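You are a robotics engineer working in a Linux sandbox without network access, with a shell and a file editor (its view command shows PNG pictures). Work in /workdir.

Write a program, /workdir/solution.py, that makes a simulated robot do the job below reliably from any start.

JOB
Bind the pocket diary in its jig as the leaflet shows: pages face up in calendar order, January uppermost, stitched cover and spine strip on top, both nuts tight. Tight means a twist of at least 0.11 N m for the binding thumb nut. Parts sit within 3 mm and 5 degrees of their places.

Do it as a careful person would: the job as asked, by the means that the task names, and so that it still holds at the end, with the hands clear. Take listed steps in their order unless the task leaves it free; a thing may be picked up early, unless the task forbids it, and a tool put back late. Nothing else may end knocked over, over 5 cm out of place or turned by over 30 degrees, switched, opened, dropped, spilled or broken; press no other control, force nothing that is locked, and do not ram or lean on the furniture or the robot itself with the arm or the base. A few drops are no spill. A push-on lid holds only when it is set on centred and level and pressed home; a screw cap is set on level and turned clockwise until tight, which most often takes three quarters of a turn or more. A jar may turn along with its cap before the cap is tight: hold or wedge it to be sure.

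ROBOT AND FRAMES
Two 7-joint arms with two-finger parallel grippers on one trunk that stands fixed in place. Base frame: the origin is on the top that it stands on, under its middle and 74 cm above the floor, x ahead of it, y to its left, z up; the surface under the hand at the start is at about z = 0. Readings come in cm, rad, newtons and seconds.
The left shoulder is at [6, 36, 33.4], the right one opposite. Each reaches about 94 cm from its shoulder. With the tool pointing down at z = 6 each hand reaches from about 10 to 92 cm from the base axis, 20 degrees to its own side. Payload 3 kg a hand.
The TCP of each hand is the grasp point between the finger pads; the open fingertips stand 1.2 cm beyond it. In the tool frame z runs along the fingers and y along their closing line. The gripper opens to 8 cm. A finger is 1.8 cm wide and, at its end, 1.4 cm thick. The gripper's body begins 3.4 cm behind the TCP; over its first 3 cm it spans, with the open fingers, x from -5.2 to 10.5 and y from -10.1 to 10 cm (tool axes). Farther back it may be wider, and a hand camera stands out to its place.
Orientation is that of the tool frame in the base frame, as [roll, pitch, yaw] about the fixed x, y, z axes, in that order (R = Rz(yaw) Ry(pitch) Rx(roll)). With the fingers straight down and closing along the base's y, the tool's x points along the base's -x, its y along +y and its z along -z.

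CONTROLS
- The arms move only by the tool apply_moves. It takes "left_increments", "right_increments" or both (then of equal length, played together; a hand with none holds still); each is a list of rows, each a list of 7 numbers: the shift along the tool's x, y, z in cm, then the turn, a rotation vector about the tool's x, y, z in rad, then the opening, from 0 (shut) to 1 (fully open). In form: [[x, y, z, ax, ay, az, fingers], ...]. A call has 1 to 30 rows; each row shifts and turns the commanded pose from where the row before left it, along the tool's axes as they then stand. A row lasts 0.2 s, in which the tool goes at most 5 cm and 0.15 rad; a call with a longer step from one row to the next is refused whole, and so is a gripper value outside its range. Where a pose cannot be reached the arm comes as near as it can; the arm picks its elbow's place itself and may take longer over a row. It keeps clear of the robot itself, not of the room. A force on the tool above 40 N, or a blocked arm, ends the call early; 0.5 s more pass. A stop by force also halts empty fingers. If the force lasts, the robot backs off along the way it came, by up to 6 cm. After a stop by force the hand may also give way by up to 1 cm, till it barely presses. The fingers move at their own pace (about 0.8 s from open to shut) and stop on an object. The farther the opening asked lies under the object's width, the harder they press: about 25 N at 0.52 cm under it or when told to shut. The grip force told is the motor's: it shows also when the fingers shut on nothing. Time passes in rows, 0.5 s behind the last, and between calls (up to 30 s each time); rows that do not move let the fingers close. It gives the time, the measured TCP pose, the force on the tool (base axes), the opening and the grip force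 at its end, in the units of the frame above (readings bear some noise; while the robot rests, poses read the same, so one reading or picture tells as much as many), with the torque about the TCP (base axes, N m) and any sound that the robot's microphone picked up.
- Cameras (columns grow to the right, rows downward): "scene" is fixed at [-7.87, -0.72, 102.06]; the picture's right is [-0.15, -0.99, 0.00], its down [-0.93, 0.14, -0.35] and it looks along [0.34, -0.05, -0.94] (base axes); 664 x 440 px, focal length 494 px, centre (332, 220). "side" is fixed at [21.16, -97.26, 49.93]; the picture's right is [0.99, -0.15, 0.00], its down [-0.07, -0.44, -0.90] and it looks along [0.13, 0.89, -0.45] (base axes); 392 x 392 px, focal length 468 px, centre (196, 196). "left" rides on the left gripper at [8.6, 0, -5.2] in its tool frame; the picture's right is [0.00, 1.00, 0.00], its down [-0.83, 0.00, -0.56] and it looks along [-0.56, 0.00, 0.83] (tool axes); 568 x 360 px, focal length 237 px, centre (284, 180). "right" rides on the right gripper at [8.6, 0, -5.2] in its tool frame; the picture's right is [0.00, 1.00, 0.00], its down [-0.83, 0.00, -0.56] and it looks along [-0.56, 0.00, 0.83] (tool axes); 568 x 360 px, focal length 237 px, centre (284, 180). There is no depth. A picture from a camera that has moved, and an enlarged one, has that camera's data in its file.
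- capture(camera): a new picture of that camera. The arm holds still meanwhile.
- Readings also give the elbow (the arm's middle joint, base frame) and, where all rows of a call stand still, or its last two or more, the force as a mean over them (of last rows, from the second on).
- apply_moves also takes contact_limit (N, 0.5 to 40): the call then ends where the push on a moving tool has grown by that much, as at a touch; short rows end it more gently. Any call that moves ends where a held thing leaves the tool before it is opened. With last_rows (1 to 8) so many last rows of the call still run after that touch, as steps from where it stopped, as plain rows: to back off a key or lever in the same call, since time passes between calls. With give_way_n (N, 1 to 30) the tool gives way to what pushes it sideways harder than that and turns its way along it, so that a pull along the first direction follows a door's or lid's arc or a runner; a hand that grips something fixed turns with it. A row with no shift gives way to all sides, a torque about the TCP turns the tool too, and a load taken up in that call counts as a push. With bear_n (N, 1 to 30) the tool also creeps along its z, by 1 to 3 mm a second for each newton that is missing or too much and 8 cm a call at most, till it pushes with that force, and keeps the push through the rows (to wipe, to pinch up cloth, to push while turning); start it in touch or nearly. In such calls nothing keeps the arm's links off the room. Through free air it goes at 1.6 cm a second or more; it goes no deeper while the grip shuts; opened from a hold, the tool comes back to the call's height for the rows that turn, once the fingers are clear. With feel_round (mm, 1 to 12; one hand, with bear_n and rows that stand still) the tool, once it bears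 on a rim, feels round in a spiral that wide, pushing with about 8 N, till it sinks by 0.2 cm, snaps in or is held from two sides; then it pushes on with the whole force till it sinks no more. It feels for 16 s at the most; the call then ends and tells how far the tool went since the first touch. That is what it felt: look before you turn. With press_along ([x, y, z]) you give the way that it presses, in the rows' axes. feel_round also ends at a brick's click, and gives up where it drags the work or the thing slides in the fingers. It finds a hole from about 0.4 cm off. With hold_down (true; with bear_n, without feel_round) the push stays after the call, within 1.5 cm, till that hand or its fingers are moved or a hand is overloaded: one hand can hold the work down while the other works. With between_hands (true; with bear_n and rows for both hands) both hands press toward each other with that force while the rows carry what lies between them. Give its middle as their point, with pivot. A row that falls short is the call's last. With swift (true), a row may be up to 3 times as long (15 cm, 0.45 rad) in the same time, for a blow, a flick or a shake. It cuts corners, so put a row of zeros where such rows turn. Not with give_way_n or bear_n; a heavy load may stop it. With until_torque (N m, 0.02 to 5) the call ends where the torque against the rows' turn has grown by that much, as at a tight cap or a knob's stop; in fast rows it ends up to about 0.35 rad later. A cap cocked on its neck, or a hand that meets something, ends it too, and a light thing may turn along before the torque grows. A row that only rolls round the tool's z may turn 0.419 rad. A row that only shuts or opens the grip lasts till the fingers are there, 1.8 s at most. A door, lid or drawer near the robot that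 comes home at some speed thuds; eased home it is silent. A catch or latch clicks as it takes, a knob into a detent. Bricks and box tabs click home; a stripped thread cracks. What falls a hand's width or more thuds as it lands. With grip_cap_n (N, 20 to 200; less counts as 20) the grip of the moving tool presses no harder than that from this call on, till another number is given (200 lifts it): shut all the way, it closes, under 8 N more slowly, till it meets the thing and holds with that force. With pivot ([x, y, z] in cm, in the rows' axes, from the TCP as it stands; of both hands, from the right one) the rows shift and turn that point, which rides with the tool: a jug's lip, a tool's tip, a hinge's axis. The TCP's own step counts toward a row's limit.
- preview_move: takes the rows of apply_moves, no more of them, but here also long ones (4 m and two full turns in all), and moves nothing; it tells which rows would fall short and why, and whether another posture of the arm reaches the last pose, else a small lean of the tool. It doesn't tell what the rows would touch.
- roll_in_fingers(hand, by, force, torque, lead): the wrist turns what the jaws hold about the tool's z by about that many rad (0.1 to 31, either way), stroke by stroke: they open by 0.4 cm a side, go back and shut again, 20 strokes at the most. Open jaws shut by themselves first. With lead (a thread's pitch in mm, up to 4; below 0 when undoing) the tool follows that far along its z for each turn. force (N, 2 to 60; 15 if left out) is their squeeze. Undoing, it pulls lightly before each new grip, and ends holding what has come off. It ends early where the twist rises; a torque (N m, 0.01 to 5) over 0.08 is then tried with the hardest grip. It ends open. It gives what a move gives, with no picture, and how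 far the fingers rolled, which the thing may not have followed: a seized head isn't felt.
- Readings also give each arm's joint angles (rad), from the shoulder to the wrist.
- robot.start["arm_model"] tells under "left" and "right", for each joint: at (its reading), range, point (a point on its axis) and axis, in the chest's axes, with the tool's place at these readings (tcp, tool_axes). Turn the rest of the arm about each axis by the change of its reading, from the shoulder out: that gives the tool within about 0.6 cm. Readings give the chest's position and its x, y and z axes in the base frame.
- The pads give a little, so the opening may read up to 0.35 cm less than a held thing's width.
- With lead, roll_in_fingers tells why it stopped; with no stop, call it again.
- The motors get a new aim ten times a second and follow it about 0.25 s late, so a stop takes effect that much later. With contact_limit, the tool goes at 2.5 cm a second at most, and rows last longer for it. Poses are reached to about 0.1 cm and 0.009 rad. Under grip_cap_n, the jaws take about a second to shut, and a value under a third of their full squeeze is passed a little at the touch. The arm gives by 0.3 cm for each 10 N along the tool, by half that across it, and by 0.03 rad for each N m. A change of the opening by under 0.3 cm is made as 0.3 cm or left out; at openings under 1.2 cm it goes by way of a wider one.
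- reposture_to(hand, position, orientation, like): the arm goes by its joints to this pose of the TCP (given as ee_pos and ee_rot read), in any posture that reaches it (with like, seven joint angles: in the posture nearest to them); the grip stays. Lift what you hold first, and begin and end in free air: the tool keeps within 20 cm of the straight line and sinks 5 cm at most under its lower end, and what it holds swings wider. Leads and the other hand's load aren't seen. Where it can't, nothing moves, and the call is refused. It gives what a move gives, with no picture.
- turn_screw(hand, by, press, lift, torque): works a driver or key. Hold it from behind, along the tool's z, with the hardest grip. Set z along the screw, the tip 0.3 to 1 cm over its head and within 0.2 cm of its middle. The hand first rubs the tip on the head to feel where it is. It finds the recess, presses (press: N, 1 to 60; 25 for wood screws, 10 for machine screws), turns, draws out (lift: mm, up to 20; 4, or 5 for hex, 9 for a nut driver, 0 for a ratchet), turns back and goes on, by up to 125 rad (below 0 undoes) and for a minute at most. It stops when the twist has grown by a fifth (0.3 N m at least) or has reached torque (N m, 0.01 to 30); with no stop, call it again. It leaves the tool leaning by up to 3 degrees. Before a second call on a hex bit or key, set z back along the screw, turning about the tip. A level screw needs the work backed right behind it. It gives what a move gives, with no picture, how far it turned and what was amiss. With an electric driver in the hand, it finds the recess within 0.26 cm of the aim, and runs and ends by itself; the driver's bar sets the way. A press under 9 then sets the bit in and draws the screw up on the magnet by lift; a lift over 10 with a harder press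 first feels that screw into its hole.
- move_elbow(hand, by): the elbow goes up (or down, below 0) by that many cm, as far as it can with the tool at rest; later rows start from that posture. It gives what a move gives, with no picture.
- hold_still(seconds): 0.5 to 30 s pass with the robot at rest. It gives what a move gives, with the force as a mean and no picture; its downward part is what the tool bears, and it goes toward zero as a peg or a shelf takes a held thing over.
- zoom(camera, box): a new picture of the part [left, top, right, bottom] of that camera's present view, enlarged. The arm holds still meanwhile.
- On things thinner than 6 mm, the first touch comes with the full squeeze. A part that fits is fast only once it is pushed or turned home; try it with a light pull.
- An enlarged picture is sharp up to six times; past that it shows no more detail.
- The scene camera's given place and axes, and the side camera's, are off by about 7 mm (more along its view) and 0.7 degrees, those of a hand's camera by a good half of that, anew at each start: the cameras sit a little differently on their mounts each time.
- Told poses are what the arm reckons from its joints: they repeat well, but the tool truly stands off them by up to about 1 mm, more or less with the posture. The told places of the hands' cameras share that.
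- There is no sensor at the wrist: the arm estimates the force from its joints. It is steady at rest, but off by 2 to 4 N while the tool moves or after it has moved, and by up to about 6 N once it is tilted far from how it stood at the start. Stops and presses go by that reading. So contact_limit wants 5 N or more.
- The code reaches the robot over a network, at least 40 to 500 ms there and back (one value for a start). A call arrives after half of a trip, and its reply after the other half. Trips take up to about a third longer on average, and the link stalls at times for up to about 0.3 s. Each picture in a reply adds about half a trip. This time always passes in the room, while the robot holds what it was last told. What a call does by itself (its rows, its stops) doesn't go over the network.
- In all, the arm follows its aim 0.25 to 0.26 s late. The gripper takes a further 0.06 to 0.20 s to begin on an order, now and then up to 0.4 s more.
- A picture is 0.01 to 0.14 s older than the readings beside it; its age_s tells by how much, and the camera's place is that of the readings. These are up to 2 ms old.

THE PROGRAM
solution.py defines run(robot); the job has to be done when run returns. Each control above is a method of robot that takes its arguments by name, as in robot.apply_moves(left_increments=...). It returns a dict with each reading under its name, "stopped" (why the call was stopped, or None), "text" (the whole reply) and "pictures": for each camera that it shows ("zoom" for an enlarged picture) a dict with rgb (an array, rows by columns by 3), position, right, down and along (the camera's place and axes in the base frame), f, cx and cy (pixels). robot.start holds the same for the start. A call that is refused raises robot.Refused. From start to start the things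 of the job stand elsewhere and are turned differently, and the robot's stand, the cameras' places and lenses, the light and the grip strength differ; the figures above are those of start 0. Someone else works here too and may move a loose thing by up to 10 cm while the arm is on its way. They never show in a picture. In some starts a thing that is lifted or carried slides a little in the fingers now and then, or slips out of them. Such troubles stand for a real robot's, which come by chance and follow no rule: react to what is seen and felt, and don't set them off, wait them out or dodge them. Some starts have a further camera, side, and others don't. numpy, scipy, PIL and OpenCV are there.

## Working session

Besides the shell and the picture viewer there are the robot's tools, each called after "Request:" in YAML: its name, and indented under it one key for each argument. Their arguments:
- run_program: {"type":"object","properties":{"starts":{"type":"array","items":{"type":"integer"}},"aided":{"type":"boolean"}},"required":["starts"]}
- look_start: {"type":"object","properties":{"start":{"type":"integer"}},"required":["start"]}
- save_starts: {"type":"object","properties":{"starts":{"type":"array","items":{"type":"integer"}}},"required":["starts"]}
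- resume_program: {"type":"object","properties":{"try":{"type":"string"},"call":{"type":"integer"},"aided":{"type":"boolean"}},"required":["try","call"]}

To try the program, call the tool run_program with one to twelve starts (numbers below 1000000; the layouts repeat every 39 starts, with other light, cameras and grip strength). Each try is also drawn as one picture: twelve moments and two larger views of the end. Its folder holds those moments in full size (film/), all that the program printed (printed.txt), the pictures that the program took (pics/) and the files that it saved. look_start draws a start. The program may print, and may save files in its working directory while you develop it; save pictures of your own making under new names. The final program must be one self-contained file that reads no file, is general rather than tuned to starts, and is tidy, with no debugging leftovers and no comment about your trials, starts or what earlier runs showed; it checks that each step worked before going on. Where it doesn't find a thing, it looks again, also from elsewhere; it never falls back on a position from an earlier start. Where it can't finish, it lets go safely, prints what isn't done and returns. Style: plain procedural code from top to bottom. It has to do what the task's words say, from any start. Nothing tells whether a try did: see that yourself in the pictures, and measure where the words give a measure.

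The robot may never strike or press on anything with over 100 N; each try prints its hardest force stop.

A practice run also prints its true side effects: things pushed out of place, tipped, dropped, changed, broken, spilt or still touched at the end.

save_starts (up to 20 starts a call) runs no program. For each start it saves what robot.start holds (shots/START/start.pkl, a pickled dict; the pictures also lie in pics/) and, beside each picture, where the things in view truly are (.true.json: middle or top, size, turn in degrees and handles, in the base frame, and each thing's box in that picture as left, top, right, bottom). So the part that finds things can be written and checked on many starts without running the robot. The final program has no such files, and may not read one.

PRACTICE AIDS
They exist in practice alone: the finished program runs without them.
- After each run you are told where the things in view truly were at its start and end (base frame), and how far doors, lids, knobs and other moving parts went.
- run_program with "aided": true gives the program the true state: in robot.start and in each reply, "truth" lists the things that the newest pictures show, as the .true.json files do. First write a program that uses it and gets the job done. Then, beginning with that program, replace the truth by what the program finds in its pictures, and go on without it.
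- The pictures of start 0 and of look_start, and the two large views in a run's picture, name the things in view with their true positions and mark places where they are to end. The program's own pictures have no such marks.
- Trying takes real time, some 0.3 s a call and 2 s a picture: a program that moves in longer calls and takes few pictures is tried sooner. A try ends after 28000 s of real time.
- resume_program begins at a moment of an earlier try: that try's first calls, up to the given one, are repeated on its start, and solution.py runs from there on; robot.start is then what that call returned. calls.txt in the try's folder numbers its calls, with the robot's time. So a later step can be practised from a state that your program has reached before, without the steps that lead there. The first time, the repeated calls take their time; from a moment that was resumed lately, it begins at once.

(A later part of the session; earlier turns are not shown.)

```bash
cd /workdir && sed -n 1,420p src/sol.py
```

```text
"""Bind the pocket diary: stack covers, page blocks and spine strip on the posts in the jig, then tighten both nuts.

Lengths are in cm, angles in rad, poses are 4 x 4 matrices. A thing's own frame has its origin under its middle,
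x along its length and the holes or posts toward +y.
"""
from itertools import product

import cv2
import numpy as np
from numpy.linalg import inv, norm
from scipy.ndimage import uniform_filter1d
from scipy.spatial.transform import Rotation

ORDER = ['back cover', 'purple page block', 'orange page block', 'blue page block', 'yellow page block',
         'green page block', 'pink page block', 'front cover', 'spine strip']
NUTS = ['nut', 'propped nut', 'lying nut', 'upturned nut']
SIZES = {**dict.fromkeys(ORDER, (10.4, 5.5, .4)), 'back cover': (10.8, 5.8, .3), 'front cover': (10.8, 5.8, .3),
         'spine strip': (10, 1.5, .4), **dict.fromkeys(NUTS, (1.74, 1.74, 1.25)), 'jig': (16.94, 11.94, .88),
         'leaflet': (4, 42, 0)}
LIES_AT = {**dict.fromkeys(ORDER, 2), 'spine strip': 1.6, **dict.fromkeys(NUTS, 0)}
# Colours relative to the table mat, as log(RB/GG), log(R/B) and log brightness, then their tolerances.
COLOURS = {
    'mat': (0, 0, -.2, .16, .16, 1.2),
    'jig': (.12, .68, -.1, .18, .22, .8),
    'screw': (.24, .02, .1, .2, .23, 1.2),
    'board': (.32, .48, -.7, .15, .3, 1),
    'leaflet': (.24, .08, .2, .12, .13, .7),
    'back cover': (.21, .17, .2, .15, .16, .7),
    'purple page block': (.94, -.22, -.15, .3, .25, 1),
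    'orange page block': (.16, 1.08, -.15, .2, .28, 1),
    'blue page block': (.25, -.65, -.1, .24, .28, 1),
    'yellow page block': (-.46, .98, -.05, .26, .29, 1),
    'green page block': (-.52, .06, -.1, .23, .22, 1),
    'pink page block': (.91, .27, 0, .25, .22, 1),
    'front cover': (.21, .15, .2, .15, .16, .7),
    'spine strip': (.55, .66, -.65, .14, .38, 1),
    **dict.fromkeys(NUTS, (-.28, 1.12, -.4, .42, .55, 1.4))}
POSTS = np.array([[3.3, 1.9, 0], [-3.3, 1.9, 0]])
BED, WALL_TOP, POST_TIP, STACK_TOP = 2.6, 3.5, 6.8, 6.0
LANE_HEIGHT = 10.5
STROKE, TIGHT = 4.4, .125
TILTS = [0, 15, 28, 40, 48, 54, 58, -12, -20, -28]
SIDE = {'left': 1, 'right': -1}
BASES = {'left': np.array([6, 36]), 'right': np.array([6, -36])}
READY_JOINTS = [0, -.45, 0, 2.7, 0, .9, 0]
PARKED_JOINTS = [.9, .15, -2.5, 2.15, .1, 1.1, 0]
DOWN = np.diag([-1., 1, -1, 1])
CELL = .25
GRID = np.stack(np.meshgrid(np.arange(-8, 72, CELL), np.arange(-80, 64, CELL), indexing='ij'), -1)

state = {}


class Trouble(Exception):
    """A step cannot be finished."""


# ---------------------------------------------------------------- geometry

def frame(position, rotation):
    pose = np.eye(4)
    pose[:3, :3], pose[:3, 3] = rotation, position
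    return pose


def shift(x=0., y=0., z=0., rx=0., ry=0., rz=0.):
    return frame([x, y, z], Rotation.from_rotvec([rx, ry, rz]).as_matrix())


def carry(pose, points):
    return np.asarray(points) @ pose[:3, :3].T + pose[:3, 3]


def heading(pose):
    return np.arctan2(pose[1, 0] - pose[0, 1], pose[0, 0] + pose[1, 1])


def lean(pose):
    return np.arccos(min(abs(pose[2, 2]), 1))


def level(pose, height):
    return shift(*pose[:2, 3], height, rz=heading(pose))


def apart(one, other):
    return norm(one[:3, 3] - other[:3, 3])


def block(length, width, high, low=0.):
    return np.array([[x * length / 2, y * width / 2, z] for x in (-1, 1) for y in (-1, 1) for z in (low, high)])


def lathe(profile, x=0., y=0.):
    turn = np.linspace(0, 2 * np.pi, 32, endpoint=False)
    return np.vstack([np.c_[x + r * np.cos(turn), y + r * np.sin(turn), np.full(32, z)] for r, z in profile])


def model_of(name):
    """The convex solids, each with its colour, whose outlines show a thing in a picture."""
    if name == 'jig':
        screws = [(lathe([(.35, 1), (.35, 1.1)], x, y), 'screw') for x in (-7.4, 7.4) for y in (-4.8, 4.8)]
        return [(block(*SIZES[name]), name)] + screws
    if name in NUTS:
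        rests = {'lying nut': shift(.6, 0, .87, ry=-np.pi / 2), 'upturned nut': shift(z=1.25, rx=np.pi)}.get(name, np.eye(4))
        return [(carry(rests, lathe([(.74, 0), (.87, .14), (.87, .92), (.8, 1), (.6, 1.14), (.3, 1.23), (.01, 1.25)])), name)]
    if name in ('post', 'posts'):
        profile = [(.25, state['top']), (.25, POST_TIP - .25), (.18, POST_TIP - .07), (.01, POST_TIP)]
        return [(lathe(profile, x, y), 'nut') for x, y, _ in (POSTS if name == 'posts' else [(0, 0, 0)])]
    if name == 'back cover':
        return [(block(10.3, 5.3, .3, .3), name)]
    return [(block(*SIZES[name]), name)]


# ---------------------------------------------------------------- pictures

def pixels(view, points):
    """Array indices (column, row) of points given in the camera's frame."""
    return points[..., :2] / np.maximum(points[..., 2:], .5) * view['f'] + view['centre']


def sample(image, at):
    return cv2.remap(image, at[..., 0].astype(np.float32), at[..., 1].astype(np.float32), cv2.INTER_LINEAR)


def chroma(rgb):
    return np.log(rgb + 4) @ np.float32([[1, 1, 1 / 3], [-2, 0, 1 / 3], [1, -1, 1 / 3]])


def mat_colour(rgb):
    """The commonest greenish colour of a picture."""
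    tones = chroma(cv2.blur(rgb, (3, 3))).reshape(-1, 3)
    tones = tones[(tones[:, 2] > 3.6) & (tones[:, 0] < -.2)]
    counts, a, b = np.histogram2d(tones[:, 0], tones[:, 1], 60, [[-.7, -.1], [-.3, .35]])
    i, j = np.unravel_index(cv2.GaussianBlur(counts, (0, 0), 2).argmax(), counts.shape)
    return np.median(tones[np.hypot(tones[:, 0] - a[i], tones[:, 1] - b[j]) < .07], 0)


def likeness(view, rgb, colour):
    tone = np.array(COLOURS[colour])
    return 1 / (1 + (((chroma(rgb) - state['mat'][view['name']] - tone[:3]) / tone[3:]) ** 2).sum(-1) ** 2)


def camera_of(view):
    return view['told'] @ state['mount'][view['name']]


def hide(view, solid, pose):
    """Leave the part of a picture that a solid covers out of all later searches."""
    corners = pixels(view, carry(inv(camera_of(view)) @ pose, solid))
    cv2.fillConvexPoly(view['clear'], cv2.convexHull(corners.astype(np.int32)), 0)


def look(name=None, zoom_on=None, times=2):
    """Take a picture, by default with the working hand, and if asked enlarged around a point."""
    name = name or state['hand']
    if zoom_on is None:
        picture = state['robot'].capture(camera=name)['pictures'][name]
    else:
        wide = state['wide'][name]
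        size = 2 * wide['centre'] + 1
        half = size / 2 / times
        moved = wide['tool'] @ inv(tool()) if name in SIDE else np.eye(4)
        middle = pixels(wide, carry(inv(camera_of(wide)) @ moved, zoom_on)).clip(half, size - half)
        box = np.r_[middle - half, middle + half].astype(int).tolist()
        picture = state['robot'].zoom(camera=name, box=box)['pictures']['zoom']
    axes = Rotation.from_matrix(np.transpose([picture['right'], picture['down'], picture['along']]))
    view = {'name': name, 'rgb': picture['rgb'].astype(np.float32), 'f': picture['f'],
            'centre': np.array([picture['cx'], picture['cy']]) - .5, 'told': frame(picture['position'], axes.as_matrix()),
            'clear': np.zeros(picture['rgb'].shape[:2], np.float32)}
    view['clear'][3:-3, 3:-3] = 1
    if name in SIDE:
        view['tool'] = tool()
        pad = block(2, 1.6, 1.25, -1) + [0, .8, 0]
        shank = np.array([[x, y, z] for x in (-1.1, 1.1) for y, z in [(.7, -.8), (1.7, 1), (3.5, -3.4), (2, -3.4)]])
        for solid in (pad, shank):
            for side in (-1, 1):
                hide(view, (solid + [0, width() / 2 - .15, 0]) * [1, side, 1], view['tool'])
    if zoom_on is None:
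        state['wide'][name] = view
    return view


def from_above(view, height):
    """A picture laid onto the grid at this height, and where on the grid it shows anything."""
    at = pixels(view, carry(inv(camera_of(view)), np.dstack([GRID, np.full(GRID.shape[:2], height)])))
    return sample(view['rgb'], at), sample(view['clear'], at)


def spot(view, name, height, near=(0, -5), within=77):
    """The pose at which a thing's colour and size match a picture best, or None if they match nowhere."""
    rgb, seen = from_above(view, height + SIZES[name][2] / 2)
    match = likeness(view, rgb, name) * seen
    if name == 'back cover':
        flower = seen * (chroma(rgb)[..., 0] - state['mat'][view['name']][0] > .9)
        match -= 5 * flower
    half = np.array(SIZES[name][:2]) / 2
    reach = int(norm(half + 1) / CELL)
    offsets = np.dstack(np.mgrid[-reach:reach + 1, -reach:reach + 1]) * CELL
    allowed = norm(GRID - near, axis=2) < within
    best, pose = .25, None
    for yaw in np.radians([0] if name in NUTS else range(-30, 31, 2) if name == 'leaflet' else range(-90, 90, 6)):
        turned = offsets @ shift(rz=yaw)[:2, :2]
        outside = norm(offsets, axis=2) - half[0] if name in NUTS else (abs(turned) - half).max(2)
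        inner = outside < -.1
        ring = (outside > .4) & (outside < 1) & (name != 'leaflet' or turned[..., 0] < 0)
        scores = cv2.filter2D(match, -1, inner / inner.sum()) - 2 * cv2.filter2D(match.clip(0), -1, ring / ring.sum())
        cell = np.unravel_index((scores * allowed).argmax(), scores.shape)
        if scores[cell] * allowed[cell] > best:
            best, pose = scores[cell], shift(*GRID[cell], height, rz=yaw)
    return pose


def outline(view, solid, to_camera):
    """Points along the silhouette of a convex solid, with their pixels and outward normals."""
    corners = pixels(view, carry(to_camera, solid))
    hull = cv2.convexHull(corners.astype(np.float32), returnPoints=False)[:, 0]
    hull = np.r_[hull, hull[0]]
    sides = np.diff(corners[hull], axis=0)
    lengths = norm(sides, axis=1) + 1e-9
    along = np.r_[0, np.cumsum(lengths)]
    steps = np.linspace(0, along[-1], int(np.clip(along[-1] / 5, 12, 200)), endpoint=False)
    points = np.stack([np.interp(steps, along, c) for c in solid[hull].T], 1)
    normals = (sides[:, ::-1] * [1, -1] / lengths[:, None])[np.searchsorted(along, steps, 'right') - 1]
    return points, pixels(view, carry(to_camera, points)), normals


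def find_edges(view, solid, colour, to_camera, reach):
    """Search across a solid's expected outline for the step from its colour to another."""
    points, at, normals = outline(view, solid, to_camera)
    clear = sample(view['clear'], at[None])[0] > .99
    points, at, normals = points[clear], at[clear], normals[clear]
    if not clear.any():
        return points, at, normals, np.zeros(0)
    steps = np.arange(-reach - 5, reach + 5.1, .5)
    line = at[:, None] + steps[:, None] * normals[:, None]
    rgb = np.mean([sample(view['rgb'], line + k * normals[:, None, ::-1] * [1, -1]) for k in (-2, -1, 0, 1, 2)], 0)
    slope = norm(np.gradient(uniform_filter1d(rgb, 3, axis=1), axis=1), axis=2)
    inside = likeness(view, uniform_filter1d(rgb, 4, axis=1), colour)
    drop = np.clip(np.roll(inside, 6, 1) - np.roll(inside, -6, 1), 0, 1)
    peak = (slope >= np.roll(slope, 1, 1)) & (slope >= np.roll(slope, -1, 1)) & (abs(steps) <= reach)
    score = drop * np.sqrt(slope) * peak * (sample(view['clear'], line) > .99)
    row, best = np.arange(len(at)), score.argmax(1)
    before, top, after = (slope[row, np.clip(best + k, 0, len(steps) - 1)] for k in (-1, 0, 1))
    offset = steps[best] + .25 * np.clip((after - before) / (2 * top - before - after + 1e-6), -1, 1)
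    weight = (score[row, best] > 0) * np.clip(drop[row, best] / .4, 0, 1) ** 2
    return points, at + offset[:, None] * normals, normals, weight


def fit(views, name, place, slack, reaches):
    """Find the numbers x, each about as large as its slack, with which place(x, view) lays a thing's
    outlines on the pictures. Also gives the share of those outlines that the pictures confirm."""
    slack = np.maximum(slack, 1e-6)
    x = np.zeros(len(slack))
    for reach in reaches:
        found = [[find_edges(v, *solid, place(x, v), reach) for solid in model_of(name)] for v in views]
        edges = [[np.concatenate(column) for column in zip(*solids)] for solids in found]
        weight = np.concatenate([e[3] for e in edges])

        def misfit(x):
            return np.concatenate([((pixels(v, carry(place(x, v), points)) - at) * normals).sum(1)
                                   for v, (points, at, normals, _) in zip(views, edges)])

        for scale in (1, .5, .3, .2, .2):
            miss = misfit(x)
            slopes = np.stack([misfit(x + d) - miss for d in np.diag(slack) * 1e-3], 1) * 1e3
            trust = weight / (1 + (miss / (scale * reach)) ** 2) ** 2 / (.2 * reach + .9) ** 2
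            x = x - slack * np.linalg.solve(slopes.T * trust @ slopes + np.eye(len(x)), slopes.T @ (trust * miss) + x / slack)
    return x, np.sum(weight * (abs(misfit(x)) < 1.5)) / max(len(weight), 12)


def refine(views, name, pose, slack, reaches=(20, 10, 5, 3)):
    """A thing's pose fitted to pictures, with slack along and about its own axes, and the share confirmed."""
    x, share = fit(views, name, lambda x, view: inv(camera_of(view)) @ pose @ shift(*x), slack, reaches)
    return pose @ shift(*x), share


def locate(views, name, guess):
    """The pose of a thing that lies about at the guess, or None."""
    tilt = 0 if name in NUTS else .1
    pose, _ = refine(views, name, guess, (1, 1, 1 if len(views) > 1 or tilt else 0, tilt, tilt, .1))
    for height in (LIES_AT[name], 0):
        if abs(pose[2, 3] - height) < .3 and lean(pose) < (.25 if name == 'spine strip' else .06):
            pose, _ = refine(views, name, level(pose, height), (.3, .3, 0, 0, 0, .03), (5, 3))
    if refine(views[-1:], name, pose, np.zeros(6), (3,))[1] < .35:
        return None
    if name in ORDER[:-1]:
        holes = lathe([(.08, SIZES[name][2]), (.2, SIZES[name][2])])[None] + POSTS[:, None]
        bright = [sample(views[0]['rgb'], pixels(views[0], carry(inv(camera_of(views[0])) @ pose, holes * side))).mean()
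                  for side in ([1, 1, 1], [1, -1, 1])]
        if bright[1] < .85 * bright[0]:
            pose = pose @ shift(rz=np.pi)
    return pose


# ---------------------------------------------------------------- moving

def call(control, **arguments):
    state['reading'] = getattr(state['robot'], control)(**arguments)
    return state['reading']


def tool(hand=None):
    hand = hand or state['hand']
    return frame(state['reading'][f'{hand}_ee_pos'], Rotation.from_euler('xyz', state['reading'][f'{hand}_ee_rot']).as_matrix())


def width():
    return state['reading'][f"{state['hand']}_width"]


def rows_through(poses, step, turn):
    rows = []
    for start, end in zip(poses, poses[1:]):
        twist = Rotation.from_matrix(start[:3, :3].T @ end[:3, :3]).as_rotvec()
        count = int(max(apart(start, end) / step, norm(twist) / turn)) + 1
        for k in range(count):
            axes = start[:3, :3] @ Rotation.from_rotvec(twist * k / count).as_matrix()
            rows.append([*axes.T @ (end[:3, 3] - start[:3, 3]) / count, *twist / count, state['opening'] / 8])
    return np.array(rows).tolist()


def move(*poses, step=4., turn=.14, **options):
    """Take the working hand through these poses; tells whether it got there without being stopped."""
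    rows = rows_through([tool(), *poses], step, turn)
    for first in range(0, len(rows), 30):
        reply = call('apply_moves', **{f"{state['hand']}_increments": rows[first:first + 30]}, **options)
        if reply['stopped'] or 'out of reach' in reply['text']:
            return False
    return True


def raise_by(height, **options):
    return move(shift(z=height) @ tool(), **options)


def fingers(opening):
    state['opening'] = opening
    call('apply_moves', **{f"{state['hand']}_increments": [[0, 0, 0, 0, 0, 0, opening / 8]]})


def middle_yaw(hand, pose):
    """The upright tool's yaw at this place with the wrist in the middle of its range."""
    out = pose[:2, 3] - BASES[hand]
    return np.arctan2(out[1], out[0]) - SIDE[hand] * np.pi / 4


def stance(hand, pose):
    """A tool pose as position, yaw within the wrist's range, and lean."""
    middle = middle_yaw(hand, pose)
    yaw = middle + (heading(pose @ DOWN) - middle + np.pi) % (2 * np.pi) - np.pi
    return np.r_[pose[:3, 3], yaw, Rotation.from_matrix((shift(rz=-yaw) @ pose @ DOWN)[:3, :3]).as_rotvec()[:2]]


def in_lane(x, y, z, yaw, roll=0., pitch=0.):
    """The nearest tool pose in the free lane between the robot and the leaflet, above all the work."""
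    least = max(28, *[base[0] + np.sqrt(max(31 ** 2 - (y - base[1]) ** 2, 0)) for base in BASES.values()])
    return shift(np.clip(x, least, 41), y, max(z, LANE_HEIGHT), rz=yaw) @ shift(rx=roll, ry=pitch) @ DOWN


def route(hand, start, end):
    first, last = stance(hand, start), stance(hand, end)
    count = int(max(abs(last[1] - first[1]) / 14, abs(last[3] - first[3]) / 1.2)) + 2
    return [in_lane(*between) for between in np.linspace(first, last, count)] + [end]


def travel(pose):
    return move(*route(state['hand'], tool(), pose))


def reachable(*poses):
    """Whether the working hand can travel to the first of these poses and go on through the others."""
    hand = state['hand']
    rows = rows_through([tool(), *route(hand, tool(), poses[0]), *poses[1:]], 100, 3)
    try:
        return 'every row is in reach' in state['robot'].preview_move(**{f'{hand}_increments': rows})['text']
    except state['robot'].Refused:
        return False


def swing_to(pose, joints):
    reply = call('reposture_to', hand=state['hand'], position=pose[:3, 3].tolist(), like=joints,
                 orientation=Rotation.from_matrix(pose[:3, :3]).as_euler('xyz').tolist())
    if reply['stopped']:
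        raise Trouble(f"the {state['hand']} arm was stopped")


def ready_pose():
    return shift(40, 36 * SIDE[state['hand']], 20) @ DOWN


def park():
    """Swing the working arm out to its side, out of the other arm's and the scene camera's way."""
    hand = state['hand']
    if hand is None:
        return
    if not travel(ready_pose()):
        move(shift(*in_lane(*tool()[:2, 3], 0, 0)[:2, 3], 22) @ frame([0, 0, 0], tool()[:3, :3]))
        if tool()[2, 3] < 16:
            raise Trouble(f'the {hand} arm is stuck')
        swing_to(ready_pose(), READY_JOINTS)
    swing_to(shift(5, 86 * SIDE[hand], 35, rz=1.55 * SIDE[hand]) @ DOWN, PARKED_JOINTS)
    state['hand'] = None


def use(hand):
    """Make this the working hand, its arm in a posture with the elbow straight up."""
    if hand != state['hand'] or abs(state['reading'][f'{hand}_joint angles'][2]) > 1:
        park()
        state['hand'] = hand
        swing_to(ready_pose(), READY_JOINTS)


# ---------------------------------------------------------------- the room

def finger_points(opening):
    return np.array([[x, side * (opening / 2 + y), z] for x in (-.9, 0, .9) for side in (-1, 1) for y in (0, .7, 1.4)
                     for z in (1.2, 0, -1.5)])
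```

```bash
cd /workdir && sed -n 420,1010p src/sol.py
```

```text
def body_points():
    palm = [[x, y, z] for x, z in [(-2, -3.4), (-1, -3.4), (0, -3.4), (1, -3.4), (2, -3.4), (-3, -6), (3, -6), (-3, -10), (3, -10)]
            for y in np.arange(-10, 10.1, .5)]
    back = [[x, y, z] for x, z in [(-3, -3.8), (-4, -4.1), (-5.2, -4.6), (-5.2, -7), (-5.2, -10)] for y in np.arange(-4, 4.1, .5)]
    camera = [[x, y, z] for x, z in [(5, -5), (7, -4.2), (10.5, -5), (11, -6), (10, -8)] for y in np.arange(-2.5, 2.6, .5)]
    return np.vstack([palm, back, camera, lathe([(5, z) for z in range(-28, -11, 4)])])


BODY = body_points()


def gap(points, boxes):
    """The least distance of points from boxes, each given by its middle, half sizes and a rounding."""
    beyond = [(abs(carry(inv(centre), points)) - half, radius) for centre, half, radius in boxes]
    return min((norm(by.clip(0), axis=1) + by.max(1).clip(None, 0)).min() - radius for by, radius in beyond)


def diary_box(top):
    return state['jig'], (5.4, 2.9, top), 0


def clutter(points):
    """How much of the boards, the strip rest and the jig lies under these points, from 0 to 1."""
    return sample(state['clutter'], ((points[None, :, :2] - GRID[0, 0]) / CELL)[..., ::-1])[0]


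def clearance(pose, opening, top):
    """How far the hand at this pose stays from the leaflet, the camera mast, the arms' bases, the boards, the jig
    and a diary that is stacked up to this height."""
    jig, body = state['jig'], carry(pose, BODY)
    boxes = [(state['leaflet'] @ shift(-2.5, ry=.42), (0, 21, 30), 1),
             (np.eye(4), (0, 0, 4), 5), (shift(-2, 0, 10.2), (9.3, 2.3, 1.2), .3), (shift(2, ry=-.18), (0, 0, 60), 2.5),
             *[(shift(*base), (0, 0, 40), 8) for base in BASES.values()],
             *[(jig @ shift(end), (1.8, 3.6, WALL_TOP), 0) for end in (-4.8, 4.8)],
             *[(jig @ shift(*post), (0, 0, POST_TIP - .3), .3) for post in POSTS]]
    boxes += [(jig @ shift(*post), (0, 0, STACK_TOP + .4), .9) for post in POSTS if top > STACK_TOP - .1]
    return min(gap(carry(pose, finger_points(opening)), boxes), gap(body, [*boxes, diary_box(top)]),
               (body[:, 2] - 2.2 * (clutter(body) > .3)).min())


def strain(hand, pose, opening, top):
    """How awkward a tool pose is for want of room or reach; infinite where it cannot be taken."""
    own, other = (norm(carry(pose, [0, 0, -20])[:2] - BASES[hand] * [1, side]) for side in (1, -1))
    room = clearance(pose, opening, top) if 25 < own < 81 else -np.inf
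    if room < -.3:
        return np.inf
    return np.maximum([.5 - room, .1 - room, 31 - own, own - 70, 23 - other], 0) @ [6, 30, .3, .1, .6]


def survey():
    """Look at the whole table with both arms out of the way."""
    park()
    view = state['survey'] = look('scene')
    state['mat'].setdefault('scene', mat_colour(view['rgb']))
    rgb, seen = from_above(view, .6)
    wooden = np.maximum(likeness(view, rgb, 'board'), likeness(view, rgb, 'jig')) * seen > .4
    wooden = cv2.morphologyEx(wooden.astype(np.float32), cv2.MORPH_OPEN, np.ones((3, 3)))
    state['clutter'] = cv2.GaussianBlur(wooden, (0, 0), .5 / CELL)
    return view


def calibrate(hand):
    """Look at the jig with the wrist turned several ways, to learn how the camera sits and where the jig is."""
    use(hand)
    views = []
    for yaw, height in [(0, 16), (-.9, 10), (0, 10), (.9, 13), (1.8, 10)]:
        pose = in_lane(*state['jig'][:2, 3], height, -SIDE[hand] * yaw)
        if reachable(pose) and travel(pose):
            views.append(look())
    if len(views) < 3:
        raise Trouble(f'the {hand} hand does not reach the jig')
    state['mat'][hand] = mat_colour(np.vstack([view['rgb'] for view in views]))
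    guess, _ = refine(views, 'jig', state['jig'], (2, 2, 0, 0, 0, .05), (40, 20, 10))
    x, share = fit(views, 'jig', lambda x, view: inv(view['told'] @ shift(*x[:6])) @ guess @ shift(*x[6:8], rz=x[8]),
                   (.4, .4, .4, .01, .01, .01, .5, .5, .02), (20, 10, 5, 3, 3))
    if share < .4:
        raise Trouble(f'the {hand} camera does not see the jig clearly')
    state['mount'][hand] = shift(*x[:6])
    state['jig'] = guess @ shift(*x[6:8], rz=x[8])


def set_up():
    for hand in SIDE:
        state['hand'] = hand
        park()
    view = survey()
    jig = state['jig'] = spot(view, 'jig', 0)
    if jig is None:
        raise Trouble('the jig was not found')
    for hand in ('right', 'left'):
        calibrate(hand)
    state['mount']['scene'] = inv(view['told']) @ shift(*(state['jig'] - jig)[:3, 3]) @ view['told']
    state['leaflet'] = spot(view, 'leaflet', 0, (60, 0), 40)
    if state['leaflet'] is None:
        raise Trouble('the leaflet was not found')


def table_views():
    """Pictures of the table: the last survey, new ones, then what the hands' cameras see from several places."""
    yield state['survey']
    for _ in range(2):
        yield survey()
    for hand in ('right', 'left'):
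        for y, yaw in [(55, 0), (55, 2.6), (20, 2.6), (20, 0), (-5, 0), (-5, 2.6)]:
            use(hand)
            pose = in_lane(30, SIDE[hand] * y, 26, -SIDE[hand] * yaw)
            if reachable(pose) and travel(pose):
                yield look()


# ---------------------------------------------------------------- picking up and setting down

def open_width(name):
    return SIZES[name][1] + (1.3 if name in NUTS else 2.1)


def grip_on(name, yaw, tilt, offset):
    """The tool's pose in a thing's frame; the fingertips reach a little under a flat part and stay above a nut's base."""
    leaning = shift(.5 * np.sin(tilt), ry=tilt) @ DOWN
    tips, body = (-carry(leaning, points)[:, 2].min() for points in (finger_points(0), BODY))
    under = (.3 if name == 'spine strip' else .45) + .4 * abs(np.sin(tilt))
    height = max(tips + .2, body + .12) if name in NUTS else tips - under
    return shift(offset, 0, height, rz=yaw) @ leaning


def goal_of(name, jig):
    """Where a part is to end, given where the jig is seen."""
    below = ORDER[:ORDER.index(name)]
    return jig @ state['seat'] @ shift(0, POSTS[0, 1] * (name == 'spine strip'), BED + sum(SIZES[n][2] for n in below))


def way_in(pose):
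    return [pose @ shift(z=-back) for back in (7.5 / np.cos(lean(pose)), 3, 0)]


def grip_cost(name, pose, hand, yaw, tilt, offset, direct):
    """Upright, central grips are best, and direct ones, with which the hand can also put the thing in its place,
    or turn a fallen nut over. The diary should not hide the thing, nor a board lie under the fingers."""
    grip = grip_on(name, yaw, tilt, offset)
    at, top = pose @ grip, STACK_TOP if direct and name == 'nut' else state['top']
    cost = 2 * abs(tilt) + .3 * abs(offset) + .15 * abs(stance(hand, at)[3]) + (0 if direct else 2.5)
    if name in ORDER:
        cost += 5 * abs(np.sin(yaw))
        if direct:
            cost += strain(hand, level(goal_of(name, state['jig']), POST_TIP - 1) @ grip, SIZES[name][1], top)
    elif direct and name == 'nut' and not 36 < norm(state['jig'][:2, 3] - BASES[hand]) < 72:
        return np.inf
    else:
        cost += 4 * clutter(carry(at, finger_points(open_width(name)))).mean()
    hidden = gap(np.linspace(carry(at, [8.6, 0, -6]), pose[:3, 3] + [0, 0, .8], 15), [diary_box(top)]) < .7
    return cost + hidden + max(strain(hand, between, open_width(name), top) for between in way_in(at))


def grips(name):
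    """The ways to take a thing: hand, yaw, tilt, offset along it, and whether that is direct."""
    around, along = range(0, 360, 15), [0, 180]
    direct, other = {
        **dict.fromkeys(['nut', 'propped nut'], [(around, [0], [0]), (around, TILTS, [0])]),
        'lying nut': [([0], [0, -12, -20], [0]), (along, TILTS, [0])],
        'upturned nut': [(around, [-28], [0]), (around, TILTS, [0])],
        'back cover': [(along, [0], [0])] * 2,
    }.get(name, [(along, TILTS, [0, -1.5, 1.5]), (along + [-22, 22, 158, 202], TILTS, [0, -2, 2, -3.6, 3.6])])
    return [choice for kind, (yaws, tilts, offsets) in [(True, direct), (False, other)]
            for choice in product(SIDE, np.radians(yaws), np.radians(tilts), offsets, [kind])]


def is_handy(name, pose):
    """Whether a hand could easily take a thing from here with a direct grip."""
    return any(grip_cost(name, pose, *choice) < 1 + 2 * abs(choice[2]) * (name in NUTS) for choice in grips(name) if choice[-1])


def choose_grip(name, pose, failed):
    """Take up the hand with the best grip that has room, reaches the thing and can take it on from there."""
    costs = {choice: grip_cost(name, pose, *choice) for choice in grips(name)}
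    for choice, other in product(costs, failed):
        costs[choice] += (choice == other) + 2 * np.cos(choice[1] - other[1]) ** 2
    while min(costs.values()) < np.inf:
        choice = min(costs, key=lambda choice: costs[choice] + .5 * (choice[0] != state['hand']))
        costs[choice] = np.inf
        hand, grip = choice[0], grip_on(name, *choice[1:4])
        way = way_in(pose @ grip)
        onward = route(hand, way[0], way[0])[:1]
        if name in ORDER and choice[-1]:
            goal = goal_of(name, state['jig'])
            onward = route(hand, way[0], level(goal, LANE_HEIGHT - 1) @ grip) + [goal @ grip]
        use(hand)
        if reachable(*way, way[0], *onward):
            return choice, grip
    raise Trouble(f'no hand reaches the {name}')


def holding(name):
    return state['opening'] == 0 and abs(width() - SIZES[name][1] + .05) < (.6 if name == 'propped nut' else .3)


def close_on(name, at):
    """Go down to a grip, or nearly, if the fingertips meet what the thing lies on, and shut the fingers."""
    if not move(at @ shift(z=-1), at, step=.3, contact_limit=6):
        raise_by(.1)
        if apart(tool(), at) > .9:
            return False
    fingers(0)
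    return holding(name)


def find_near(view, name, pose):
    """A thing's pose in a hand's picture, where it was expected or else near by, at whatever height; or None."""
    eye = camera_of(view)[:3, 3]
    for within, height in product([3, 14], dict.fromkeys([pose[2, 3], 0, 2, 4])):
        guess = spot(view, name, height, pose[:2, 3], within) if height < eye[2] - 5 else None
        if guess is not None:
            turn = heading(pose) - heading(guess)
            found = locate([view], name, guess @ shift(rz=turn if name in NUTS else np.pi * (np.cos(turn) < 0)))
            if found is not None:
                return found
    return None


def pick(name, pose):
    """Look closely at a thing and lift it, noting its pose in the tool's frame. Gives where it lay, or None."""
    failed = []
    for _ in range(5):
        choice, grip = choose_grip(name, pose, failed)
        state['opening'] = open_width(name)
        if not travel(way_in(pose @ grip)[0]):
            failed.append(choice)
            continue
        views = [look()]
        if name in NUTS:
            hide_posts(views[0])
        planned, pose = pose, find_near(views[0], name, pose)
        if pose is None:
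            return None
        if apart(pose, planned) > 2 or np.cos(heading(pose) - heading(planned)) < .95:
            continue
        move(way_in(pose @ grip)[1], contact_limit=8)
        views.append(look())
        planned, pose = pose, locate(views, name, pose)
        if pose is None:
            pose = planned
        elif close_on(name, pose @ grip):
            lay = pose
            if name in ORDER:
                squared = pose @ shift(choice[3], rz=np.arctan(np.tan(choice[1]))) @ shift(-choice[3])
                lay, _ = refine([look()], name, squared, (.3, .3, 0, 0, 0, .05))
            state.update(load=name, held=inv(tool()) @ lay, direct=choice[-1])
            raise_by(1)
            move(way_in(pose @ grip)[0])
            if holding(name):
                return lay
        failed.append(choice)
        fingers(open_width(name))
        move(way_in(pose @ grip)[0])
    return None


def hide_posts(view):
    """Keep the brass posts and the nuts on them from being taken for a loose thing."""
    for post in POSTS:
        hide(view, block(2.3, 2.3, POST_TIP + .7, state['top']), state['jig'] @ shift(*post))


def resting_place(view, pose):
    """What seems to lie at this pose may rest nearer to the camera, on the diary or on the jig's base."""
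    eye, seen = camera_of(view)[:3, 3], carry(pose, [0, 0, .5])
    for height, half in [(min(state['top'], STACK_TOP - .4), (5.4, 2.9)), (1, np.divide(SIZES['jig'][:2], 2))]:
        point = eye + (seen - eye) * (eye[2] - height - .5) / (eye[2] - seen[2])
        if np.all(abs(carry(inv(state['jig']), point)[:2]) < half):
            return shift(*point[:2], height, rz=heading(pose))
    return pose


def search(view, name, *area):
    """Where a thing lies loose in a picture, or None; the next search of that picture passes over it."""
    hide(view, block(30, 44, 0) + [15, 0, 0], state['leaflet'] @ shift(-2, ry=-1.1))
    if name in NUTS:
        hide_posts(view)
    pose = spot(view, name, LIES_AT[name], *area)
    if pose is None:
        return None
    hide(view, block(*np.add(SIZES[name], .5)), pose)
    return resting_place(view, pose)


def how_nut_rests(view, pose):
    """Tell from above whether a nut on the bare mat stands upright, lies on its side or shows its hole.
    Any other nut counts as propped. Gives that name and the nut's pose."""
    if view['name'] != 'scene' or pose[2, 3] > 0 or clutter(carry(pose, lathe([(1.5, 0)]))).max() > .3:
        return 'propped nut', pose
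    park()
    view = look('scene', pose[:3, 3], 6)
    fits = [(name, *refine([view], name, pose @ shift(rz=yaw), (.5, .5, 0, 0, 0, .15), (20, 10, 5, 3)))
            for name, yaw in [('nut', 0), *product(['lying nut'], np.radians(range(0, 360, 30)))]]
    name, pose, share = max(fits, key=lambda fitted: max(fitted[2] + .1, .87) if fitted[0] == 'nut' else fitted[2])
    hole, face = (sample(view['rgb'], pixels(view, carry(inv(camera_of(view)) @ pose, lathe([(r, 1.25)]))[None])).mean()
                  for r in (.1, .5))
    return 'upturned nut' if name == 'nut' and hole < .55 * face else name, pose


def fetch(name):
    """Find a thing and pick it up. Gives where it lay."""
    for view in table_views():
        pose = search(view, name)
        if pose is not None:
            lay = pick(*how_nut_rests(view, pose) if name == 'nut' else (name, pose))
            if lay is not None:
                return lay
    raise Trouble(f'the {name} was not found or could not be picked up')


def set_down():
    """Lay the held thing on a free spot of the mat where it is handy; gives that place."""
    hand, name, held = state['hand'], state['load'], state['held']
    rgb, seen = from_above(state['survey'], 0)
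    free = cv2.medianBlur((likeness(state['survey'], rgb, 'mat') * seen > .3).astype(np.uint8), 5)
    room = cv2.distanceTransform(free, cv2.DIST_L2, 5)[::8, ::8] * CELL
    places = [place for place in GRID[::8, ::8][room > max(SIZES[name][0] / 2 + 1.5, 4)]
              if 17 < place[0] < 51 and min(norm(place - base) for base in BASES.values()) > 26]
    options = product(places, [0, -np.pi / 2, np.pi / 2])
    for place, turn in sorted(options, key=lambda option: norm(option[0] - tool()[:2, 3]) + 10 * abs(option[1])):
        pose = shift(*place, rz=heading(tool() @ held) + turn)
        at = pose @ inv(held)
        above = shift(z=7.5) @ at
        if strain(hand, shift(z=.5) @ at, open_width(name), state['top']) < .6 and is_handy(name, pose) \
                and reachable(above, at) and travel(above) and move(shift(z=2.5) @ at):
            move(shift(z=-1) @ at, step=.3, contact_limit=5)
            raise_by(.05)
            fingers(open_width(name))
            move(above)
            hide(state['survey'], block(*SIZES[name]), pose)
            return pose
    raise Trouble(f'there is no free place for the {name}')


def take(name):
    """Pick up a thing, and take it again from the mat until the grip suits its place.
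    A fallen nut is turned over by setting it down with the hand leaning the other way."""
    lay = fetch(name)
    for _ in range(10):
        if state['load'] != name:
            if state['direct'] and state['load'] != 'propped nut':
                state.update(load=name, held=inv(grip_on(name, 0, np.radians(53), 0)))
            set_down()
            lay = None
        elif state['direct'] and (name in ORDER or abs(lay[2, 3]) < .01 and abs(state['held'][2, 3] - 1.4) < .25):
            return
        else:
            lay = pick(name, set_down())
        if lay is None:
            survey()
            lay = fetch(name)
    raise Trouble(f'the {name} could not be gripped well')


# ---------------------------------------------------------------- stacking

def see_jig(view):
    jig, share = refine([view], 'jig', state['jig'], (.15, .15, .1, 0, 0, .003), (10, 5, 3))
    return jig if share > .4 else state['jig']


def see_held(view, name):
    """Take the held part's pose in the tool's frame from a picture. Tells whether it is still there."""
    for reaches in [(10, 5, 3), (60, 40, 20, 10, 5, 3)]:
        pose, share = refine([view], name, view['tool'] @ state['held'], (1, .1, .5, .02, .2, .01), reaches)
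        if share > .6 and holding(name):
            state['held'] = inv(view['tool']) @ pose
            return True
    return False


def line_up(name, rim, nudge):
    """Bring the held part over its place step by step, judging part and jig from the same picture each time."""
    for step, above in enumerate([1.2, .7, .4, .4, .4, .4, .4]):
        view = look()
        if not see_held(view, name):
            return False
        part = view['tool'] @ state['held']
        hide(view, block(*np.add(SIZES[name], .2), -.1), part)
        target = level(goal_of(name, see_jig(view)), rim + above) @ shift(*nudge)
        if step > 2 and norm((carry(part, POSTS) - carry(target, POSTS))[:, :2], axis=1).max() < .06:
            break
        move(target @ inv(state['held']), step=.5)
    return True


def thread(name):
    """Lower the held part onto the posts, or the back cover into the jig, and let go once it is in."""
    rim = WALL_TOP if name == 'back cover' else POST_TIP
    goal = goal_of(name, state['jig'])
    if not travel(level(goal, LANE_HEIGHT - 1) @ inv(state['held'])):
        return
    for nudge in [(0, 0), (0, 0), (0, .1), (0, -.1), (.1, 0), (-.1, 0)]:
        if not line_up(name, rim, nudge):
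            return
        start, held = tool(), state['held']
        tips = carry(start, finger_points(width()))[:, 2].min()
        drop = ((start @ held)[2, 3] - BED + .1) if name == 'back cover' else tips - goal[2, 3] - .15
        while drop > 0 and clearance(shift(z=-drop) @ start, width(), state['top']) < .25:
            drop -= .1
        move(shift(z=-drop) @ start, step=.25, contact_limit=7)
        seen = see_held(look(), name)
        now = tool() @ state['held']
        if seen and carry(now, POSTS)[:, 2].max() < rim - .3 and lean(now) < .1 and apart(held, state['held']) < .4:
            break
        move(shift(z=1.5) @ start, step=1)
    else:
        raise_by(LANE_HEIGHT - tool()[2, 3])
        return
    fingers(SIZES[name][1] + 1.2)
    raise_by(LANE_HEIGHT - tool()[2, 3])


def is_seated(name):
    """Look whether a part lies in its place, and if so note anew where the posts stand."""
    over = frame([*state['jig'][:2, 3], LANE_HEIGHT], tool()[:3, :3])
    if apart(over, tool()) > 4:
        travel(over)
    view = look()
    jig = see_jig(view)
    goal = goal_of(name, jig)
    pose, share = refine([view], name, goal, (.15, .15, .3, .03, .03, .02), (10, 5, 3))
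    if share < .5 or apart(pose, goal) > .3 or lean(pose) > .05:
        return False
    state['top'] = (goal - jig)[2, 3] + SIZES[name][2]
    posts, share = refine([view], 'posts', jig @ state['seat'], (.05, .05, 0, 0, 0, .005), (5, 3))
    if share > .4:
        state['seat'] = inv(jig) @ posts
    return True


def stack(name):
    for _ in range(6):
        take(name)
        thread(name)
        if holding(name):
            set_down()
        elif is_seated(name):
            return
    raise Trouble(f'the {name} did not go into its place')


# ---------------------------------------------------------------- nuts

def over_post(post, height, turn):
    """The upright tool over a post, turned by this much from the middle of the wrist's range."""
    return shift(*post[:2, 3], height, rz=middle_yaw(state['hand'], post) + turn) @ DOWN


def move_nuts_clear():
    """Take nuts that the finished diary would shut in to handier places."""
    view = dict(state['survey'], clear=state['survey']['clear'].copy())
    for _ in POSTS:
        pose = search(view, 'nut', state['jig'][:2, 3], 22)
        if pose is not None and not is_handy('nut', pose) and pick(*how_nut_rests(view, pose)) is not None:
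            set_down()


def start_nut(post):
    """Feel the held nut onto a post's thread. Gives the post's pose, or None if the nut has slid or does not enter."""
    base = state['held'][:3, 3] * [1, 0, 1]
    if not travel(over_post(post, POST_TIP + 3, STROKE / 2)):
        return None
    view = look(zoom_on=carry(tool(), [0, 0, 1.8]))
    seen, share = refine([view], 'nut', view['tool'] @ state['held'], (.3, .3, 0, 0, 0, 0))
    if not holding('nut') or share < .2 or norm(seen[:3, 3] - carry(view['tool'], base)) > .4:
        return None
    hide(view, block(1.9, 1.9, 1.3, -.05), seen)
    post, _ = refine([view], 'post', post, (.1, .1, 0, 0, 0, 0), (10, 5, 3))
    still = {f"{state['hand']}_increments": [[0] * 7] * 12}
    for _ in range(2):
        for above in (.7, .35):
            move(shift(*carry(post, [0, 0, POST_TIP + above]) - carry(tool(), base)) @ tool(), step=.5)
        if not holding('nut'):
            return None
        call('apply_moves', **still, bear_n=5)
        least = .27
        if POST_TIP - carry(tool(), base)[2] < least:
            least = 0 if 'it sank' in call('apply_moves', **still, bear_n=5, feel_round=3)['text'] else .15
        if least < POST_TIP - carry(tool(), base)[2] < .65:
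            move(shift(*post[:2, 3] - carry(tool(), base)[:2]) @ tool(), step=.2)
            fingers(3)
            return post
    raise_by(LANE_HEIGHT - tool()[2, 3])
    return None


def roll_to(turn):
    """Turn the upright tool about its own axis till it stands this far from the middle of the wrist's range."""
    angle = stance(state['hand'], tool())[3] - middle_yaw(state['hand'], tool()) - turn
    count = int(abs(angle) / .4) + 1
    call('apply_moves', **{f"{state['hand']}_increments": [[0, 0, 0, 0, 0, angle / count, state['opening'] / 8]] * count})


def around_nut(post):
    """Bring the open fingers round the nut on a post, with the wrist wound back for a stroke."""
    roll_to(STROKE / 2)
    move(over_post(post, STACK_TOP + 1.42, STROKE / 2), step=.5)


def screw_down(post):
    """Run the nut down its post in long clockwise strokes. Tells whether the fingers found it every time."""
    for _ in range(10):
        around_nut(post)
        fingers(0)
        found = holding('nut')
        if found:
            roll_to(-STROKE / 2)
        fingers(3)
        if not found:
            break
    raise_by(LANE_HEIGHT - tool()[2, 3])
    return found


def nut_is_down(post):
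    goal = post @ shift(z=STACK_TOP)
    pose, share = refine([look(zoom_on=goal[:3, 3])], 'nut', goal, (.1, .1, .5, 0, 0, 0))
    return share > .25 and abs(pose[2, 3] - STACK_TOP) < .3


def fasten(index):
    """Screw a nut down on a post. Gives the hand that did it and the post's pose."""
    for _ in range(6):
        take('nut')
        post = start_nut(level(state['jig'] @ state['seat'] @ shift(*POSTS[index]), 0))
        if post is not None and screw_down(post):
            return state['hand'], post
        if holding('nut'):
            set_down()
        survey()
    raise Trouble('a nut did not go onto its post')


def tighten(hand, post):
    """Twist a nut till it withstands the twist asked for with hardly any further turn, and see that it is down."""
    use(hand)
    state['opening'] = 3
    if not travel(over_post(post, LANE_HEIGHT, STROKE / 2)):
        raise Trouble('a nut could not be reached to tighten it')
    for _ in range(6):
        around_nut(post)
        reply = call('roll_in_fingers', hand=hand, by=3, force=60, torque=TIGHT, lead=.8)
        tight = 'rose to the torque' in reply['text'] and reply['fingers rolled'] < .1
        fingers(3)
        if tight:
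            break
    raise_by(LANE_HEIGHT - tool()[2, 3])
    if not tight or not nut_is_down(post):
        raise Trouble('a nut is not known to be down and tight')


# ---------------------------------------------------------------- the job

def withdraw():
    """Put down whatever is held and take the hand away."""
    if state['hand'] and state['load'] and holding(state['load']):
        try:
            set_down()
        except Trouble:
            raise_by(-tool()[2, 3], step=.5, contact_limit=5)
            fingers(open_width(state['load']))
    park()


def run(robot):
    state.update(robot=robot, reading=robot.start, hand=None, load=None, opening=8, mat={}, wide={}, seat=np.eye(4), top=BED,
                 mount=dict.fromkeys(['scene', *SIDE], np.eye(4)))
    try:
        set_up()
        stack(ORDER[0])
        move_nuts_clear()
        for name in ORDER[1:]:
            stack(name)
        survey()
        for hand, post in reversed([fasten(index) for index in range(len(POSTS))]):
            tighten(hand, post)
        print('The diary is bound and both nuts are tight.')
    except (Trouble, robot.Refused) as trouble:
        print(f'Not finished: {trouble}.')
    try:
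        withdraw()
    except (Trouble, robot.Refused) as trouble:
        print(f'The hand was not taken away: {trouble}.')
```

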